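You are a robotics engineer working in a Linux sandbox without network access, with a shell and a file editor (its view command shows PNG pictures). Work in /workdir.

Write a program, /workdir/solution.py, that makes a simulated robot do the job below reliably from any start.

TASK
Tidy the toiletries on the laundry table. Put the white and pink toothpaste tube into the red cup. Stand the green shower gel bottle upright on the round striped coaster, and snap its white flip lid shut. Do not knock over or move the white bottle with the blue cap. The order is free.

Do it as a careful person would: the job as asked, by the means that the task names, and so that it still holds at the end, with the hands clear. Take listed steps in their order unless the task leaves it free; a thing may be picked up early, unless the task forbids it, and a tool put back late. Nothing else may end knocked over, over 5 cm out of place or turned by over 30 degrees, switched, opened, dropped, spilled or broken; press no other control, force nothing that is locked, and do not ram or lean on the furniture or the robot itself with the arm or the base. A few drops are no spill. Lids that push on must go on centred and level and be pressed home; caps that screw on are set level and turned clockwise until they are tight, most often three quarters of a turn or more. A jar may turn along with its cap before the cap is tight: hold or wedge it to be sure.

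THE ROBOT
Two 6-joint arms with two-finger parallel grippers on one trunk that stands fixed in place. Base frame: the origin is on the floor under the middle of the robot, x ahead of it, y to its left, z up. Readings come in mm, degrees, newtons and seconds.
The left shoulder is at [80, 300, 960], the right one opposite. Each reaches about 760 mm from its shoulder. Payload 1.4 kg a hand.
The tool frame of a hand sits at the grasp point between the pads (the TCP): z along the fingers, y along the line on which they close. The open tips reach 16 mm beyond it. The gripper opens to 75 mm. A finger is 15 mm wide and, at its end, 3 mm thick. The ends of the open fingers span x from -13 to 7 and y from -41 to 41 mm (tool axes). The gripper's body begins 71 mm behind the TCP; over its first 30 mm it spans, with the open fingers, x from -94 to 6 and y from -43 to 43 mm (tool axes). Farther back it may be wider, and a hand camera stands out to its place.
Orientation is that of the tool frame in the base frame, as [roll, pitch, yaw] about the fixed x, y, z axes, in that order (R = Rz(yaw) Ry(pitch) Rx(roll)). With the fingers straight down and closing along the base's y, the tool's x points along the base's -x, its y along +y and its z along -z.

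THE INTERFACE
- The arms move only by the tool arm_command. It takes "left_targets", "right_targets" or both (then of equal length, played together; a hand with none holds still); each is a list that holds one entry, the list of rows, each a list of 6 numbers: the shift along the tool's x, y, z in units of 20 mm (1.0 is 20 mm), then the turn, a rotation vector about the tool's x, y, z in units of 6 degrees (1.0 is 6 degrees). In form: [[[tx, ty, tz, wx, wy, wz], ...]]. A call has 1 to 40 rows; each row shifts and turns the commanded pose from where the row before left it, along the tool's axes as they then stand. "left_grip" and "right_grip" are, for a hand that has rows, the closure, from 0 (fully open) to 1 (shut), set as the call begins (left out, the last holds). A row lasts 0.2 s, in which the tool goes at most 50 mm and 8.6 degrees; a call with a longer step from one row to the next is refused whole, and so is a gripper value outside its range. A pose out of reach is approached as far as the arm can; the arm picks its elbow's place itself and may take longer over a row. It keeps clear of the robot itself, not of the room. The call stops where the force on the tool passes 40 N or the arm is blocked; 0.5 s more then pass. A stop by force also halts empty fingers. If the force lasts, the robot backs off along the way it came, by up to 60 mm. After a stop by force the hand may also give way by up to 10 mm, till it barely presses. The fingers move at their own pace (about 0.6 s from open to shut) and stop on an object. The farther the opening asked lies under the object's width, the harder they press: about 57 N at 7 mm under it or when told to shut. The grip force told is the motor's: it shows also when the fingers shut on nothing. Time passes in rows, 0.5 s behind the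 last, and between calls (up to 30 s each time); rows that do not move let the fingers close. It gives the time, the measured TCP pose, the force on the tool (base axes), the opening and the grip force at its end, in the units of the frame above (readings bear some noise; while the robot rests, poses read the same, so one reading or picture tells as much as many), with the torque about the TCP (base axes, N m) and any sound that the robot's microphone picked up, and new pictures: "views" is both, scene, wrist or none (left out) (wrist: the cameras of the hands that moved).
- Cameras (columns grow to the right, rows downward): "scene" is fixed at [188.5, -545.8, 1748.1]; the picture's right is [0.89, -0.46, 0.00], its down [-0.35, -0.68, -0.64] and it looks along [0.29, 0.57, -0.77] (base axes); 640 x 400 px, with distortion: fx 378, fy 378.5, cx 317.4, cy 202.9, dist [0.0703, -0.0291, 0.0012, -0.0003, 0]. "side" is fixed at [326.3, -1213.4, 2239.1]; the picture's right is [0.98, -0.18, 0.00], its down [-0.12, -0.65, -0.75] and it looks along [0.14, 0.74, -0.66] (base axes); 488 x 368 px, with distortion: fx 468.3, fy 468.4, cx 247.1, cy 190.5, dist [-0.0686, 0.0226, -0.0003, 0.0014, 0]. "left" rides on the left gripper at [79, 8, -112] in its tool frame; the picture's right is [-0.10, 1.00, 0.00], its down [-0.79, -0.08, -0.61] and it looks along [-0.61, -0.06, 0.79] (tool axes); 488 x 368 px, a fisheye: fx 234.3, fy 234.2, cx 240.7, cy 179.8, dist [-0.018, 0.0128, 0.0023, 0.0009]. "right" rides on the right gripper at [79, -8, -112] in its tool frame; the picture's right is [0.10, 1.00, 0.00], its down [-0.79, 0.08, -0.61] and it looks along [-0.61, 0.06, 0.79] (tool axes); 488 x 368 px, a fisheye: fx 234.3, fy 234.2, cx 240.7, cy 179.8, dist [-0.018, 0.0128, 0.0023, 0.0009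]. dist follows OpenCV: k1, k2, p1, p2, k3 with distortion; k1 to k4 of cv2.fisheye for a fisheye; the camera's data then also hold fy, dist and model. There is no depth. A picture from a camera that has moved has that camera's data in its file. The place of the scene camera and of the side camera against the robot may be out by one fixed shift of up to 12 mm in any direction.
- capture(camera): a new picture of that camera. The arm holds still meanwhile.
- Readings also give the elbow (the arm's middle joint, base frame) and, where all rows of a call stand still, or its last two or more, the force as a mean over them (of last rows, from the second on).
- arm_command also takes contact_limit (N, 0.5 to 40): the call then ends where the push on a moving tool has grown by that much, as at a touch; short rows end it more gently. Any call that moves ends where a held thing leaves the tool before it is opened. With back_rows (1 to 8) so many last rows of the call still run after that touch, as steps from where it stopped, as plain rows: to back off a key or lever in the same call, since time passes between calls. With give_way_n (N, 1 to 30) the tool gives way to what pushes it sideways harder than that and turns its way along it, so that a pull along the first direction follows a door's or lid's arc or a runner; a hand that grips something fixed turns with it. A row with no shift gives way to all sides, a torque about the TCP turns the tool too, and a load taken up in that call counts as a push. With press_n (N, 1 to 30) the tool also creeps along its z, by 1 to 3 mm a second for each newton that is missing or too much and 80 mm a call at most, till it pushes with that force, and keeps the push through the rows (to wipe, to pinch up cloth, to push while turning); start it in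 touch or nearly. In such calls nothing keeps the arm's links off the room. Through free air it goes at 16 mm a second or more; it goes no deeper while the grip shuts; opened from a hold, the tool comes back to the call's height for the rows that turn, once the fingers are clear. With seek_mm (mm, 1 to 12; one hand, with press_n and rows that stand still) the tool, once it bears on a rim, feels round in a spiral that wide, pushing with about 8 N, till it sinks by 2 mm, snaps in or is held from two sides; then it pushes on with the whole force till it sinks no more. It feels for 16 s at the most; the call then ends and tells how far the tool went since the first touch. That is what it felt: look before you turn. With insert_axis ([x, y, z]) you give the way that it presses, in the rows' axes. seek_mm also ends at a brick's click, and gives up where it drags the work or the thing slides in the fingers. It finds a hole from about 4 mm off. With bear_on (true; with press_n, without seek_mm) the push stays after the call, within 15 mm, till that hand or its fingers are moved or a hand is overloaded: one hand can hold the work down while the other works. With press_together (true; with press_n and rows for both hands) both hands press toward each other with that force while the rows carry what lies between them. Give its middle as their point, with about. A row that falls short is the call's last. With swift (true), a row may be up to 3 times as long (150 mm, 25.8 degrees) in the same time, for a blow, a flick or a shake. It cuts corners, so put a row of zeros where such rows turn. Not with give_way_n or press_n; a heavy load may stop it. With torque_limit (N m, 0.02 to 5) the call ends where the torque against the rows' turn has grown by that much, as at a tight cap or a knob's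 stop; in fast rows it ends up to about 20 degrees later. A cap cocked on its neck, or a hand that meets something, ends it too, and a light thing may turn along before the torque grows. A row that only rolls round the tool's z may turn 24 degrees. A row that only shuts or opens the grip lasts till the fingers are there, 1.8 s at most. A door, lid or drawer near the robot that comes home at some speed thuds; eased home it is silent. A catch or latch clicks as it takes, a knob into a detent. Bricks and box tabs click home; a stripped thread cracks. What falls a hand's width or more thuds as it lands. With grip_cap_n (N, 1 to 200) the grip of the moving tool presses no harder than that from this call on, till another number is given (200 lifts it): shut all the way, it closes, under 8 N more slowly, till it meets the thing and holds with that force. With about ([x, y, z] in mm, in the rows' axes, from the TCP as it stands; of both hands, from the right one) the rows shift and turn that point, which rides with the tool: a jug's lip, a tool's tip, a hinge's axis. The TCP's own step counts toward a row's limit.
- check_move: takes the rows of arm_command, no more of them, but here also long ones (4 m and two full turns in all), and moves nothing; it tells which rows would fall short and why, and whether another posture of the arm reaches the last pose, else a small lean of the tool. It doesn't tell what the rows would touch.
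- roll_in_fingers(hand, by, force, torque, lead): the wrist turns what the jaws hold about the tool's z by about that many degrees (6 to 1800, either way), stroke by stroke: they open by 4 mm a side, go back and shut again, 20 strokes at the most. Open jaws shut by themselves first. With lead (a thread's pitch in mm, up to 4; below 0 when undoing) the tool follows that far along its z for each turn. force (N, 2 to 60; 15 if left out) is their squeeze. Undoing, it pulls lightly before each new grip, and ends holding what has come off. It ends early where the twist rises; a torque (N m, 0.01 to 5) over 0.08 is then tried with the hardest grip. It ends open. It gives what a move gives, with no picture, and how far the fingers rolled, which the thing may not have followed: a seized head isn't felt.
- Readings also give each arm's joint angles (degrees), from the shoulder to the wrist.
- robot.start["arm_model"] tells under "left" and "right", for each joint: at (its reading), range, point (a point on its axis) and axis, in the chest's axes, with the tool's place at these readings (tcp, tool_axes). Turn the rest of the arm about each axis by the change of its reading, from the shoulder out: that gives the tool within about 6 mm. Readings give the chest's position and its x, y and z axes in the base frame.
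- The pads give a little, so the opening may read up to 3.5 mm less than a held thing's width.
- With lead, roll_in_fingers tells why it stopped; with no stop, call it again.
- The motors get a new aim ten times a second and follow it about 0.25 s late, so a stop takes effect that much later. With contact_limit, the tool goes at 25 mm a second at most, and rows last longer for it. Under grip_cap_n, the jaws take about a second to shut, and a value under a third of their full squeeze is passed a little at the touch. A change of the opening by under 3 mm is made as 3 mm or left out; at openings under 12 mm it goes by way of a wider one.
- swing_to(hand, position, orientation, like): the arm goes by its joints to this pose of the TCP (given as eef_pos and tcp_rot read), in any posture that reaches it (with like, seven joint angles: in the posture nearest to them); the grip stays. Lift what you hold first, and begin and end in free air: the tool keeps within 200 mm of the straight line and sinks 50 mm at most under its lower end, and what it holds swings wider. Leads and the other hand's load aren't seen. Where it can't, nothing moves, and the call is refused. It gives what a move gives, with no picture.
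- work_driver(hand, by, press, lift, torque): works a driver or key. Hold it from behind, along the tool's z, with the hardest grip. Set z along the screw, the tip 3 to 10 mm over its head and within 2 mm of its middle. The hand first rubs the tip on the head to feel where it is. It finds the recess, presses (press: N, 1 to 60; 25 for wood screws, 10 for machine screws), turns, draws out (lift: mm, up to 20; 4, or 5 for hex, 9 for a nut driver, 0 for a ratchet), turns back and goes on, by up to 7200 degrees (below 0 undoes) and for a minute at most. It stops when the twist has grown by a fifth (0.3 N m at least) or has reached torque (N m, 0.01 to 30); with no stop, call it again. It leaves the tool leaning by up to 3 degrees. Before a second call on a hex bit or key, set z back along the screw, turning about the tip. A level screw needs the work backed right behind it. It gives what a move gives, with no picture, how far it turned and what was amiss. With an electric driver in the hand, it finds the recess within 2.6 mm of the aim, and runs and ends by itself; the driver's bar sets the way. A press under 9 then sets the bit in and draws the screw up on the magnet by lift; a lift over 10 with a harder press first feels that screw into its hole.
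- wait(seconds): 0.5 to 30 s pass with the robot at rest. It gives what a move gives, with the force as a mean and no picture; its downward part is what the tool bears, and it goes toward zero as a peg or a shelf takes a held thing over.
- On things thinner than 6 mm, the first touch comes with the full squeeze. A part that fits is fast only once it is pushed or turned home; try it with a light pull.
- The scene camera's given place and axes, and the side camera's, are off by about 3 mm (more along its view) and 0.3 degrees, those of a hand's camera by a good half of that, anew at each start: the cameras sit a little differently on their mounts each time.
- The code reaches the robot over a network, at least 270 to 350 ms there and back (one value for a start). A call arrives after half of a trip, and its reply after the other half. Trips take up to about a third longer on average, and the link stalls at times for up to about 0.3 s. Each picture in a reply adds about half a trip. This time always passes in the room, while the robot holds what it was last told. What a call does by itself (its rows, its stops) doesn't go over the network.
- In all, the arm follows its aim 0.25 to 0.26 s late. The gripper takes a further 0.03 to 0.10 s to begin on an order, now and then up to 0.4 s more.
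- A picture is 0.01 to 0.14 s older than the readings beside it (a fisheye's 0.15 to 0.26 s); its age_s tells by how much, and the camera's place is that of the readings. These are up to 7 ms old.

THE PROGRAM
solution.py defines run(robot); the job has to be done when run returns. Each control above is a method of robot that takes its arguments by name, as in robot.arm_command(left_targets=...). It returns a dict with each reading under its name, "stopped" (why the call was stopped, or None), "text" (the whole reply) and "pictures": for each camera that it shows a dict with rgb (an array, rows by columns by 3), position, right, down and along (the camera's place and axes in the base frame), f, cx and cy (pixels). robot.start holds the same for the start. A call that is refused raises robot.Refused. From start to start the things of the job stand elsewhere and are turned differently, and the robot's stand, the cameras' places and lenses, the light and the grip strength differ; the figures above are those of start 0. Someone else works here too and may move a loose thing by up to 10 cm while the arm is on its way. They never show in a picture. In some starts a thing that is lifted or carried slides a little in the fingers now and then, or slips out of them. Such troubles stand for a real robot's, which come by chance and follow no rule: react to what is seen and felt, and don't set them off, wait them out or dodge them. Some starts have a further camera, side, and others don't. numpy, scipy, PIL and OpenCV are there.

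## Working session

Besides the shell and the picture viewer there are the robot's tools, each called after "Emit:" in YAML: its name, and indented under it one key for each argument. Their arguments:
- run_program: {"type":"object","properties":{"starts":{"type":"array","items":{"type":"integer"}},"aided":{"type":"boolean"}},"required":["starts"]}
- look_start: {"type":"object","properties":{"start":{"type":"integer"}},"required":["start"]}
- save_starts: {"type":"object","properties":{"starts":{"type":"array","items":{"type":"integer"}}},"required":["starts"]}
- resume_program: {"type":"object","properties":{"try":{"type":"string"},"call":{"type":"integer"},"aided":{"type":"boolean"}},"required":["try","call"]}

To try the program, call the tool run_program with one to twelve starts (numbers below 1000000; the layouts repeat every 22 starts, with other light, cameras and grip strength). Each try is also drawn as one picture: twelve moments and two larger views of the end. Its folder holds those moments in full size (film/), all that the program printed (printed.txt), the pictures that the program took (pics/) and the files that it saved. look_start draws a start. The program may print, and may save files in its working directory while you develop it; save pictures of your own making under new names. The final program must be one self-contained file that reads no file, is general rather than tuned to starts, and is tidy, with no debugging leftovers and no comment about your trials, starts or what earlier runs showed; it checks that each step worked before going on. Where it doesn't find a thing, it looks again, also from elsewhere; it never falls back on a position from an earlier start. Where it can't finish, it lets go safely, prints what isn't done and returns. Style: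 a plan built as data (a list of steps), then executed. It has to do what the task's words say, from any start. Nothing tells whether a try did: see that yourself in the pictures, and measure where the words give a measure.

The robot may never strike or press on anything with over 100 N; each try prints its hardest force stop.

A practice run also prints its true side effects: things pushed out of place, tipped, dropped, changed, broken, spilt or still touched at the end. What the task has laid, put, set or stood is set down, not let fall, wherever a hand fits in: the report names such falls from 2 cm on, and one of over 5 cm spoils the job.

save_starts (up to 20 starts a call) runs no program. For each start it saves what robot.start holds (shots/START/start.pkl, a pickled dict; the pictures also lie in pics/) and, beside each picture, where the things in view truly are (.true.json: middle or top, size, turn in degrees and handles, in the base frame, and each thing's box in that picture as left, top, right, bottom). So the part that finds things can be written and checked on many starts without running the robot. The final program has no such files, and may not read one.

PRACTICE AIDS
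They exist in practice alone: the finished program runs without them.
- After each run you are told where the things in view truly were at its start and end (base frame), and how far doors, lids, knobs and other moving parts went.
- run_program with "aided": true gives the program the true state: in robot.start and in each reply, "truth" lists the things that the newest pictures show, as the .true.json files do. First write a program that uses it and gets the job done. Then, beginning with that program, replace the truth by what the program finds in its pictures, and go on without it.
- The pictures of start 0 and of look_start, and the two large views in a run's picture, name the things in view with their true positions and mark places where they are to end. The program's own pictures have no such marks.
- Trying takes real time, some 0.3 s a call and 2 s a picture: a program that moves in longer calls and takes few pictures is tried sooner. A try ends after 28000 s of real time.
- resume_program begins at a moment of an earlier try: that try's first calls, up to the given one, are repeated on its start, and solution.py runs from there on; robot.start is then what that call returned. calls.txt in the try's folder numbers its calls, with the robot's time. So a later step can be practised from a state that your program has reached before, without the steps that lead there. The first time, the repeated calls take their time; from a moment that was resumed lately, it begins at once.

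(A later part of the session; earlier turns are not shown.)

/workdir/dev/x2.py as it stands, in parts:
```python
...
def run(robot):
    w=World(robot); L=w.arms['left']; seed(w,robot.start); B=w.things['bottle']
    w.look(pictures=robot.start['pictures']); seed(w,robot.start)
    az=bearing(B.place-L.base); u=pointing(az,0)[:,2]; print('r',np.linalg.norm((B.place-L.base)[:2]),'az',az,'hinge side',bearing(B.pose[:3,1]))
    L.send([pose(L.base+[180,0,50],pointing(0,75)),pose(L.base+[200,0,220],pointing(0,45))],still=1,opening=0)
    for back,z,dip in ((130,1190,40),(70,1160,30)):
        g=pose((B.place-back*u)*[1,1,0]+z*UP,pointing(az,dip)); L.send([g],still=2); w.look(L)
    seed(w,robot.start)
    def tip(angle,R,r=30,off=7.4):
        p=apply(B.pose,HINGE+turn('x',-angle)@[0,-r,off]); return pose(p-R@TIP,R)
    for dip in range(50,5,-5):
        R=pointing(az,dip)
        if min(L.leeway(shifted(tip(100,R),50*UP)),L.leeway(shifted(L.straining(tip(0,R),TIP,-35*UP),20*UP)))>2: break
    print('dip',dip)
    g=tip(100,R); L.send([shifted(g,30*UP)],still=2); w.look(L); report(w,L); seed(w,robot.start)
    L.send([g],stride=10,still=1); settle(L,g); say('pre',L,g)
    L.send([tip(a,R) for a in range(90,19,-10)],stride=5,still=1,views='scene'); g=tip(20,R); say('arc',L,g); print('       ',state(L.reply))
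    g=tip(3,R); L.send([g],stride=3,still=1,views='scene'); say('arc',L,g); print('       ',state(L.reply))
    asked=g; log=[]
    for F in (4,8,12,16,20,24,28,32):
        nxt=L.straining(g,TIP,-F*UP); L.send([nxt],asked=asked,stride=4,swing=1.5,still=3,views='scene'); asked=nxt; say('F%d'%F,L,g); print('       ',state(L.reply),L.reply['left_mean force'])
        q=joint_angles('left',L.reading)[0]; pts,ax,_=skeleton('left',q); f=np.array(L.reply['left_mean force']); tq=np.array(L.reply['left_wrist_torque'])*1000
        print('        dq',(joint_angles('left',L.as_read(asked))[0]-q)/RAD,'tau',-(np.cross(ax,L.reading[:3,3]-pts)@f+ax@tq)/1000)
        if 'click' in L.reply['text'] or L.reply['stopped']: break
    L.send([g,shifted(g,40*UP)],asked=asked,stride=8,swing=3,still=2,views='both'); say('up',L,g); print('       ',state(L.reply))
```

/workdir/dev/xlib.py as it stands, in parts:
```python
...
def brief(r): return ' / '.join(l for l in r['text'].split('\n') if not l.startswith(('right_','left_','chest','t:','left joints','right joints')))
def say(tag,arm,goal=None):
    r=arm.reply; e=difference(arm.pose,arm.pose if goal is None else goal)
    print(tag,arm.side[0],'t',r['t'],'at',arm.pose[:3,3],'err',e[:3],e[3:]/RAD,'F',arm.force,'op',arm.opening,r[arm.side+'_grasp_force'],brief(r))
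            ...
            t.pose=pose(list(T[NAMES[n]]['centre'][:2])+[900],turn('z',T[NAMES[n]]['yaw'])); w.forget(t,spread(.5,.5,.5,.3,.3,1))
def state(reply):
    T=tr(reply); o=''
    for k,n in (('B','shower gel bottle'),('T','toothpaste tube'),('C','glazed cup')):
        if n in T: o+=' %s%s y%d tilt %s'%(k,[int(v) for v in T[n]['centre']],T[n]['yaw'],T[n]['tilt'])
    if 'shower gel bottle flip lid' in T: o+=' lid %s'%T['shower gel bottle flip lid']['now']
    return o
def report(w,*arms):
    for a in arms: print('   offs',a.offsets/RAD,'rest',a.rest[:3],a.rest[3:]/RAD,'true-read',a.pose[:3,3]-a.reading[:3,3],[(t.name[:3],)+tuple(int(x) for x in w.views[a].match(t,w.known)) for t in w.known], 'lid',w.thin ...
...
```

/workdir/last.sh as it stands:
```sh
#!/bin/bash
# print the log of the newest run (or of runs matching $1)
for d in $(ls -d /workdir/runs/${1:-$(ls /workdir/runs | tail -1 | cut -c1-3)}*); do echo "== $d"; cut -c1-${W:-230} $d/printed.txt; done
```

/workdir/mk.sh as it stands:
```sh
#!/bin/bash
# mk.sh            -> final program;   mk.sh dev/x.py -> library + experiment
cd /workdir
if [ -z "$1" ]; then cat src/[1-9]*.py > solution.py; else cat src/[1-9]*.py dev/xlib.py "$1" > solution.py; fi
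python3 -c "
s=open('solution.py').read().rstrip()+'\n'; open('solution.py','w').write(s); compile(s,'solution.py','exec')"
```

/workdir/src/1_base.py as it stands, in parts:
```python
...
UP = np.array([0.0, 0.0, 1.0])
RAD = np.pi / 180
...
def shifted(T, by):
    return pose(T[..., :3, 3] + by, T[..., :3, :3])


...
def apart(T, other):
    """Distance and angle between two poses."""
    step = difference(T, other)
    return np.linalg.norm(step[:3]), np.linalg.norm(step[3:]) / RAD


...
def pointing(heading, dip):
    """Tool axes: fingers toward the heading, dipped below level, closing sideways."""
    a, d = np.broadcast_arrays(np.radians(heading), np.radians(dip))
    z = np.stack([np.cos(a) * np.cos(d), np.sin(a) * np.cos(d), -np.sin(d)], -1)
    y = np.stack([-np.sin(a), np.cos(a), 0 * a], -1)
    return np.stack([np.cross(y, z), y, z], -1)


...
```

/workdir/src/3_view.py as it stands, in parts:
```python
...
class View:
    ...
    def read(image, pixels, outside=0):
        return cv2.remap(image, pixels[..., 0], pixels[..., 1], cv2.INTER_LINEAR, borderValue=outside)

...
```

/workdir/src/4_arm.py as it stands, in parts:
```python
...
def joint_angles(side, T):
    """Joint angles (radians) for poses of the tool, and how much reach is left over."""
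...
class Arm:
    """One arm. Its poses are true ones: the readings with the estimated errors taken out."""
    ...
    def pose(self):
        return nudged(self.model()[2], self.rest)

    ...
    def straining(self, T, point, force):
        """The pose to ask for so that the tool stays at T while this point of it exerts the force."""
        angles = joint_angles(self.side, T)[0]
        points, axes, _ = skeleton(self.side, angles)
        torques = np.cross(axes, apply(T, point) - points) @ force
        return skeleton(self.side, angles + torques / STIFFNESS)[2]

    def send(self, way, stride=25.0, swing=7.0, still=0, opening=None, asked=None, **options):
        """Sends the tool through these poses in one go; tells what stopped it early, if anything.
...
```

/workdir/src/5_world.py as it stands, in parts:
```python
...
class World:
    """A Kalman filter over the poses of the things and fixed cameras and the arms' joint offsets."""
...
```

```bash
cd /workdir; ./last.sh | sed 's/ T\[.*tilt 0 lid/ lid/'
```

```text
== /workdir/runs/010_start0
r 507.3036566002654 az -34.316568302400704 hinge side 162.0
dip 40
   offs [ 0.1  1.8 -1.5  2.3  1.9 -1. ] rest [ 0.5 -0.6  1.1] [ 0.   0.  -0.1] true-read [ 4.2  3.4 -9.9] [('cup', 85, 168), ('cle', 43, 46), ('bot', 214, 372), ('coa', 0, 0), ('tub', 184, 297)] lid 70
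pre l t 22.0 at [ 440.9   28.7 1119.3] err [-0.8  0.  -0.9] [0.2 0.1 0. ] F [ 4.3 -1.8  1.9] op 0.0 43.6 
arc l t 26.2 at [ 471.8   16.7 1117.2] err [-6.2 -0.1  8.1] [-0.7 -0.5  0.1] F [-4.   0.3 -2.6] op 0.0 43.8 
         B[479, 14, 988] y72 tilt 0 lid 39.4
arc l t 28.8 at [ 482.4   14.  1105.6] err [ 0.7 -1.7  4.8] [-0.8 -0.8  0. ] F [-0.5 -0.9  1.9] op 0.0 43.6 
         B[479, 14, 988] y72 tilt 0 lid 10.1
F4 l t 32.0 at [ 484.1   15.5 1101.1] err [ 2.5 -0.2  0.3] [-0.1 -0.1 -0.3] F [-1.9  2.   2.3] op 0.0 44.0 
         B[479, 14, 988] y72 tilt 0 lid 4.2 [-3.33, 1.44, 1.74]
        dq [-0.3  1.   1.7  3.8  0.5 -0.4] tau [ 0.4  1.4  0.4 -0.3  0.1  0.1]
F8 l t 35.2 at [ 484.2   15.2 1097.6] err [ 2.5 -0.4 -3.3] [ 0.   0.2 -0.4] F [-2.9  1.   5.3] op 0.0 43.2 heard: click
         B[479, 14, 988] y72 tilt 0 lid -0.0 [-3.31, 1.8, 5.16]
        dq [-0.3  2.4  2.2  7.9  0.6 -0.4] tau [0.2 3.1 1.7 0.2 0.1 0. ]
up l t 39.4 at [ 485.2   15.4 1142.4] err [ 3.6 -0.2 41.6] [-0.5 -0.8 -0.4] F [-5.2  3.9 -4.5] op 0.0 43.7 
         B[479, 14, 988] y72 tilt 0 lid -0.0
== /workdir/runs/010_start1
r 469.3591375482105 az -28.36689805063728 hinge side 138.00000000000003
dip 45
   offs [ 0.9  2.3 -1.9  3.2 -0.2  4. ] rest [ 0.1 -1.8  1.8] [ 0.  -0.  -0.3] true-read [  4.1   6.9 -10.7] [('cup', 44, 98), ('cle', 52, 58), ('bot', 252, 418), ('coa', 0, 0), ('tub', 66, 104)] lid 70
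pre l t 22.7 at [ 443.3  101.7 1120. ] err [ 0.3 -0.1 -0.8] [ 0.   0.1 -0.1] F [ 2.1 -2.   2.1] op 0.0 40.5 
arc l t 26.9 at [ 469.3   80.5 1119.2] err [-2.   4.2  9.4] [-0.4 -1.  -0.2] F [-0.7  2.2 -0.8] op 0.0 40.5 
         B[473, 77, 988] y48 tilt 0 lid 36.2
arc l t 29.5 at [ 476.3   72.8 1104.3] err [ 2.  -0.8  2.8] [-0.3 -0.6  0.2] F [-2.2  1.4 -0.7] op 0.0 39.4 
         B[473, 77, 988] y48 tilt 0 lid 5.3
F4 l t 32.5 at [ 476.6   71.7 1102.7] err [ 2.4 -1.9  1.2] [-0.2 -0.5  0.3] F [-2.7  2.3  2.4] op 0.0 40.6 
         B[474, 76, 988] y48 tilt 1 lid 4.9 [-1.56, 1.46, 3.51]
        dq [ 0.2  1.1  1.4  3.8 -0.4  0.3] tau [-0.2  1.9  1.2  0.1 -0.  -0.1]
F8 l t 35.5 at [ 476.8   71.9 1100.9] err [ 2.6 -1.7 -0.6] [-0.2 -0.4  0.2] F [-0.9  1.9  7.2] op 0.0 39.7 
         B[474, 76, 988] y48 tilt 1 lid 4.6 [-1.35, 1.17, 7.63]
        dq [ 0.1  2.5  2.   7.5 -0.2  0.2] tau [-0.1  3.7  2.8  0.8  0.  -0.1]
F12 l t 38.5 at [ 476.7   72.2 1098.8] err [ 2.5 -1.4 -2.8] [-0.1  0.1  0.3] F [-1.1  0.4 11.6] op 0.0 40.2 
         B[474, 76, 988] y48 tilt 1 lid 4.2 [-0.76, 0.3, 11.96]
        dq [ 0.1  3.5  3.3 10.5 -0.3  0.3] tau [ 0.1  5.5  4.5  1.6  0.  -0. ]
F16 l t 41.4 at [ 476.1   71.5 1097.1] err [ 1.8 -2.1 -4.4] [0.2 0.5 0.2] F [-2.6  1.6 12.8] op 0.0 39.5 
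         B[474, 76, 988] y48 tilt 1 lid 3.8 [-2.65, 1.45, 13.43]
        dq [ 0.2  4.5  4.7 13.3 -0.3  0.3] tau [ 0.   6.6  4.9  1.4  0.  -0. ]
F20 l t 44.2 at [ 474.6   72.8 1093.6] err [ 0.4 -0.8 -8. ] [0.5 1.3 0.2] F [-1.1  1.4 19. ] op 0.0 40.3 
         B[474, 76, 988] y48 tilt 1 lid 3.5 [-0.63, 0.51, 18.73]
        dq [ 0.1  5.7  5.4 16.2 -0.1  0.3] tau [-0.   8.6  7.1  2.6  0.   0. ]
F24 l t 47.5 at [ 482.7   70.1 1101.4] err [ 8.4 -3.5 -0.1] [-0.4 -1.1  0.4] F [-1.4  1.4  1.2] op 0.0 39.8 heard: click / stops so far: 1 / stopped in row 9 (left hand): the arm was blocked (hand on something outside); the comman
         B[473, 77, 988] y48 tilt 0 lid -0.0 [-1.44, 0.57, 20.27]
        dq [ 0.1  7.   7.1 21.6 -0.6  0.2] tau [0.1 9.7 7.9 2.9 0.  0.1]
up l t 53.8 at [ 470.6   75.3 1265.3] err [ -3.6   1.7 163.8] [-15.  -27.5   0.2] F [ 0.5  0.7 -3.2] op 0.0 40.6 stops so far: 1
         B[473, 77, 988] y48 tilt 0 lid -0.0
== /workdir/runs/010_start2
r 594.9125986226884 az -29.06395851197576 hinge side 176.0
dip 30
   offs [-0.4  0.8 -1.3  1.8  2.3 -0.9] rest [ 0.3 -0.6  0.1] [ 0.2  0.1 -0.1] true-read [ 0.3  1.6 -4.1] [('cup', 16, 54), ('cle', 51, 59), ('bot', 199, 328), ('coa', 0, 0), ('tub', 161, 272)] lid 70
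pre l t 25.0 at [ 538.6   18.9 1119.1] err [-0.   0.4  0.7] [-0.1  0.   0.3] F [ 4.7 -2.6  2.9] op 0.0 43.2 
arc l t 29.2 at [ 573.3   17.5 1119.7] err [-3.4  1.7 12.2] [-0.7 -1.1  0.4] F [-2.6  1.2  0.2] op 0.0 42.9 
         B[580, 11, 988] y87 tilt 0 lid 36.3
arc l t 32.0 at [ 582.9   14.7 1103.8] err [ 2.4 -0.9  4.6] [-0.5 -0.9 -0.1] F [-3.1  0.7  0.8] op 0.0 43.3 
         B[580, 11, 988] y87 tilt 0 lid 4.8
F4 l t 35.8 at [ 583.5   14.8 1101.2] err [ 2.9 -0.8  2. ] [-0.1 -0.6 -0.3] F [-5.3  2.7  2.3] op 0.0 42.8 
         B[581, 11, 988] y87 tilt 0 lid 3.7 [-5.75, 2.47, 0.88]
        dq [-0.1  1.2  2.   4.8  0.3 -0.4] tau [ 0.3  1.5  0.  -0.7  0.1  0. ]
F8 l t 39.3 at [ 584.4   14.7 1097.7] err [ 3.8 -0.9 -1.5] [ 0.1 -0.3 -0.3] F [-0.4 -0.8  8.2] op 0.0 42.6 heard: click
         B[580, 11, 988] y87 tilt 0 lid -0.0 [-0.43, -0.42, 8.1]
        dq [-0.1  2.5  3.4  9.2  0.3 -0.4] tau [0.3 4.7 3.5 1.5 0.1 0. ]
up l t 44.1 at [ 583.7   16.3 1138.6] err [ 3.1  0.7 39.4] [ 0.1 -0.4 -0.1] F [-6.1  3.1 -4.7] op 0.0 43.1 
         B[580, 11, 988] y87 tilt 0 lid -0.0
```

```bash
cd /workdir
cat > dev/x3.py <<'E'
TIP=np.array([6.,0,16])
def run(robot):
    w=World(robot); L=w.arms['left']
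    L.send([pose(L.base+[180,0,50],pointing(0,75)),pose(L.base+[300,-60,60],pointing(-10,65))],still=1,opening=0)
    for dip,stride in ((70,4),(45,4),(45,30),(35,4)):
        R=pointing(-12,dip); g=pose(np.array([490,205,925])-R@TIP,R)
        L.send([shifted(g,20*UP)],still=1); L.send([shifted(g,-50*UP)],stride=4,contact_limit=6); g=shifted(L.pose,-3*UP); asked=L.pose
        for F in (10,16,20,24,28,32,36):
            nxt=L.straining(g,TIP,-F*UP); st=L.send([nxt],asked=asked,stride=stride,swing=stride/2.5,still=3); asked=nxt
            print(dip,stride,F,'dq',(joint_angles('left',asked)[0]-joint_angles('left',g)[0])/RAD,'far %.0f %.0f'%apart(asked,g),L.reply.get('left_mean force'),brief(L.reply)[-150:-50])
            if st: asked=None; break
        L.send([g,shifted(g,40*UP)],asked=asked,stride=20,swing=5,still=2)
E
./mk.sh dev/x3.py
```

```text
(no output)
```

Emit:
run_program:
  starts: [0]
  aided: true

```text
start 0: the program ran to its end; ended at 79 s after 28 calls; force stops 0; side effects: none; picture: runs/011_start0/film.png
truly, at the start (base frame, mm): toothpaste tube middle [511.0, -172.0, 982.0], turned -32.0 degrees; glazed cup middle [665.0, 116.0, 945.0], turned 91.0 degrees; shower gel bottle middle [479.0, 14.0, 988.0], turned 72.0 degrees; beaded coaster middle [568.0, 329.0, 904.0], turned 100.0 degrees; shower gel bottle flip lid middle [464.0, 19.0, 1097.0], turned to 70.0 degrees (shut 0.0, open 150.0); cream cleaner middle [938.0, 197.0, 1003.0], turned 153.0 degrees; laundry table right drawer middle [566.0, -373.0, 798.0], slid to 0.0 (shut 0.0, open 270.0); laundry table left drawer middle [566.0, 132.0, 798.0], slid to 0.0 (shut 0.0, open 270.0); spray bottle middle [500.0, -640.0, 1035.0], turned -90.0 degrees
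truly, at the end (base frame, mm): toothpaste tube middle [511.0, -172.0, 982.0], turned -32.0 degrees; glazed cup middle [665.0, 116.0, 945.0], turned 91.0 degrees; shower gel bottle middle [479.0, 14.0, 988.0], turned 72.0 degrees; beaded coaster middle [568.0, 329.0, 904.0], turned 100.0 degrees; shower gel bottle flip lid middle [464.0, 19.0, 1097.0], turned to 70.0 degrees (shut 0.0, open 150.0); cream cleaner middle [938.0, 197.0, 1003.0], turned 153.0 degrees; laundry table left drawer middle [566.0, 132.0, 798.0], slid to 0.0 (shut 0.0, open 270.0); laundry table right drawer middle [566.0, -373.0, 798.0], slid to 0.0 (shut 0.0, open 270.0); spray bottle middle [500.0, -640.0, 1035.0], turned -90.0 degrees; cleaning sponge middle [850.0, 380.0, 915.0]
truly, parts that move: shower gel bottle flip lid turns from 0 (shut) to 150 (open) degrees: 70 at the start, 70 to 70 on the way, 70 at the end; laundry table right drawer slides from 0 (shut) to 270 (open) mm: 0 at the start, 0 to 0 on the way, 0 at the end; laundry table left drawer slides from 0 (shut) to 270 (open) mm: 0 at the start, 0 to 0 on the way, 0 at the end; fuse box cover turns from 0 (shut) to 100 (open) degrees: -0 at the start, -0 to -0 on the way, -0 at the end
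70 4 10 dq [ 0.   3.   2.1  2.4 -0.  -0. ] far 39 8 [-2.85, 1.01, 0.13] 
70 4 16 dq [ 0.   4.8  3.4  3.9 -0.  -0. ] far 61 12 [1.13, -0.06, 2.57] 
70 4 20 dq [ 0.   6.   4.2  4.9 -0.1 -0. ] far 76 15 [3.01, 0.06, 6.75] 
70 4 24 dq [-0.   7.2  5.1  5.8 -0.1 -0. ] far 90 18 [-0.94, 0.45, 8.65] 
70 4 28 dq [-0.   8.4  5.9  6.8 -0.1 -0. ] far 104 21 [3.23, -0.09, 14.32] 
70 4 32 dq [ 0.   9.6  6.8  7.8 -0.1 -0. ] far 118 24 [3.75, -0.84, 17.4] 
70 4 36 dq [ 0.  10.8  7.6  8.8 -0.1 -0. ] far 131 27 [2.89, -0.75, 20.3] 
45 4 10 dq [-0.   3.   2.7  8.6 -0.1 -0. ] far 74 14 [1.12, -0.15, 10.72] 
45 4 16 dq [-0.   4.8  4.4 13.7 -0.1 -0. ] far 117 23 [-0.53, 0.48, 15.35] 
45 4 20 dq [-0.   6.   5.5 17.1 -0.1 -0. ] far 144 29 [-0.24, 0.3, 18.09] stops so far: 1 / stopped in row 10 (left hand): the arm was blocked (hand on something ou
45 30 10 dq [ 0.   3.   2.7  8.7 -0.   0. ] far 75 14 [-0.46, -0.36, 10.89] 
45 30 16 dq [-0.   4.9  4.4 13.9 -0.   0. ] far 119 23 [0.47, -1.09, 15.53] 
45 30 20 dq [-0.   6.1  5.5 17.4 -0.   0. ] far 146 29 [-0.46, 0.01, 18.35] stops so far: 2 / stopped in row 4 (left hand): the arm was blocked (hand on something ou
35 4 10 dq [-0.   3.   2.9 10.7 -0.   0. ] far 87 17 [0.88, -0.22, 9.61] 
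35 4 16 dq [-0.   4.9  4.6 17.1 -0.1  0. ] far 138 27 [1.46, -0.03, 14.4] stops so far: 3 / stopped in row 16 (left hand): the arm was blocked (hand on something ou
```

```bash
cd /workdir; ./last.sh | head -12
```

```text
== /workdir/runs/011_start0
70 4 10 dq [ 0.   3.   2.1  2.4 -0.  -0. ] far 39 8 [-2.85, 1.01, 0.13] 
70 4 16 dq [ 0.   4.8  3.4  3.9 -0.  -0. ] far 61 12 [1.13, -0.06, 2.57] 
70 4 20 dq [ 0.   6.   4.2  4.9 -0.1 -0. ] far 76 15 [3.01, 0.06, 6.75] 
70 4 24 dq [-0.   7.2  5.1  5.8 -0.1 -0. ] far 90 18 [-0.94, 0.45, 8.65] 
70 4 28 dq [-0.   8.4  5.9  6.8 -0.1 -0. ] far 104 21 [3.23, -0.09, 14.32] 
70 4 32 dq [ 0.   9.6  6.8  7.8 -0.1 -0. ] far 118 24 [3.75, -0.84, 17.4] 
70 4 36 dq [ 0.  10.8  7.6  8.8 -0.1 -0. ] far 131 27 [2.89, -0.75, 20.3] 
45 4 10 dq [-0.   3.   2.7  8.6 -0.1 -0. ] far 74 14 [1.12, -0.15, 10.72] 
45 4 16 dq [-0.   4.8  4.4 13.7 -0.1 -0. ] far 117 23 [-0.53, 0.48, 15.35] 
45 4 20 dq [-0.   6.   5.5 17.1 -0.1 -0. ] far 144 29 [-0.24, 0.3, 18.09] stops so far: 1 / stopped in row 10 (left hand): the arm was blocked (hand on something ou
45 30 10 dq [ 0.   3.   2.7  8.7 -0.   0. ] far 75 14 [-0.46, -0.36, 10.89] 
```

```bash
cd /workdir; python3 - <<'E'
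s=open('dev/x2.py').read()
s=s[:s.index("    L.send([tip(a,R) for a")].replace("; report(w,L)","").replace("; say('pre',L,g)","").replace("r=30","r=32").replace("range(50,5,-5)","range(60,5,-5)").replace("-35*UP","-32*UP")
s+='''    L.send([tip(a,R) for a in range(90,19,-10)]+[tip(10,R)],stride=5,still=1); g=tip(3,R); L.send([g],stride=3,still=1,views='scene'); say('arc',L,g); print('       ',state(L.reply))
    asked=g
    for F in (6,10,14,18,22,26,30,34):
        top=L.straining(g,TIP,-F*UP); low=L.straining(g,TIP,-3*UP)
        st=L.send([L.straining(g,TIP,-f*UP) for f in np.linspace(3,F,int(F/4)+1)[1:]]+[top]*2+[L.straining(g,TIP,-f*UP) for f in np.linspace(F,3,int(F/4)+1)[1:]],asked=asked,stride=45,swing=8,still=1); asked=None if st else low
        if 'click' in L.reply['text']: break
    say('F%d'%F,L,g)
    L.send([g,shifted(g,40*UP)],asked=asked,stride=8,swing=3,still=2,views='both'); print('       ',state(L.reply))
'''
open('dev/x2.py','w').write(s)
s=open('dev/xlib.py').read()
s=s.replace("def state(reply):","def state(reply,which='B'):").replace("if n in T: o+=","if n in T and k in which: o+=")
open('dev/xlib.py','w').write(s)
E
./mk.sh dev/x2.py
```

```text
(no output)
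```

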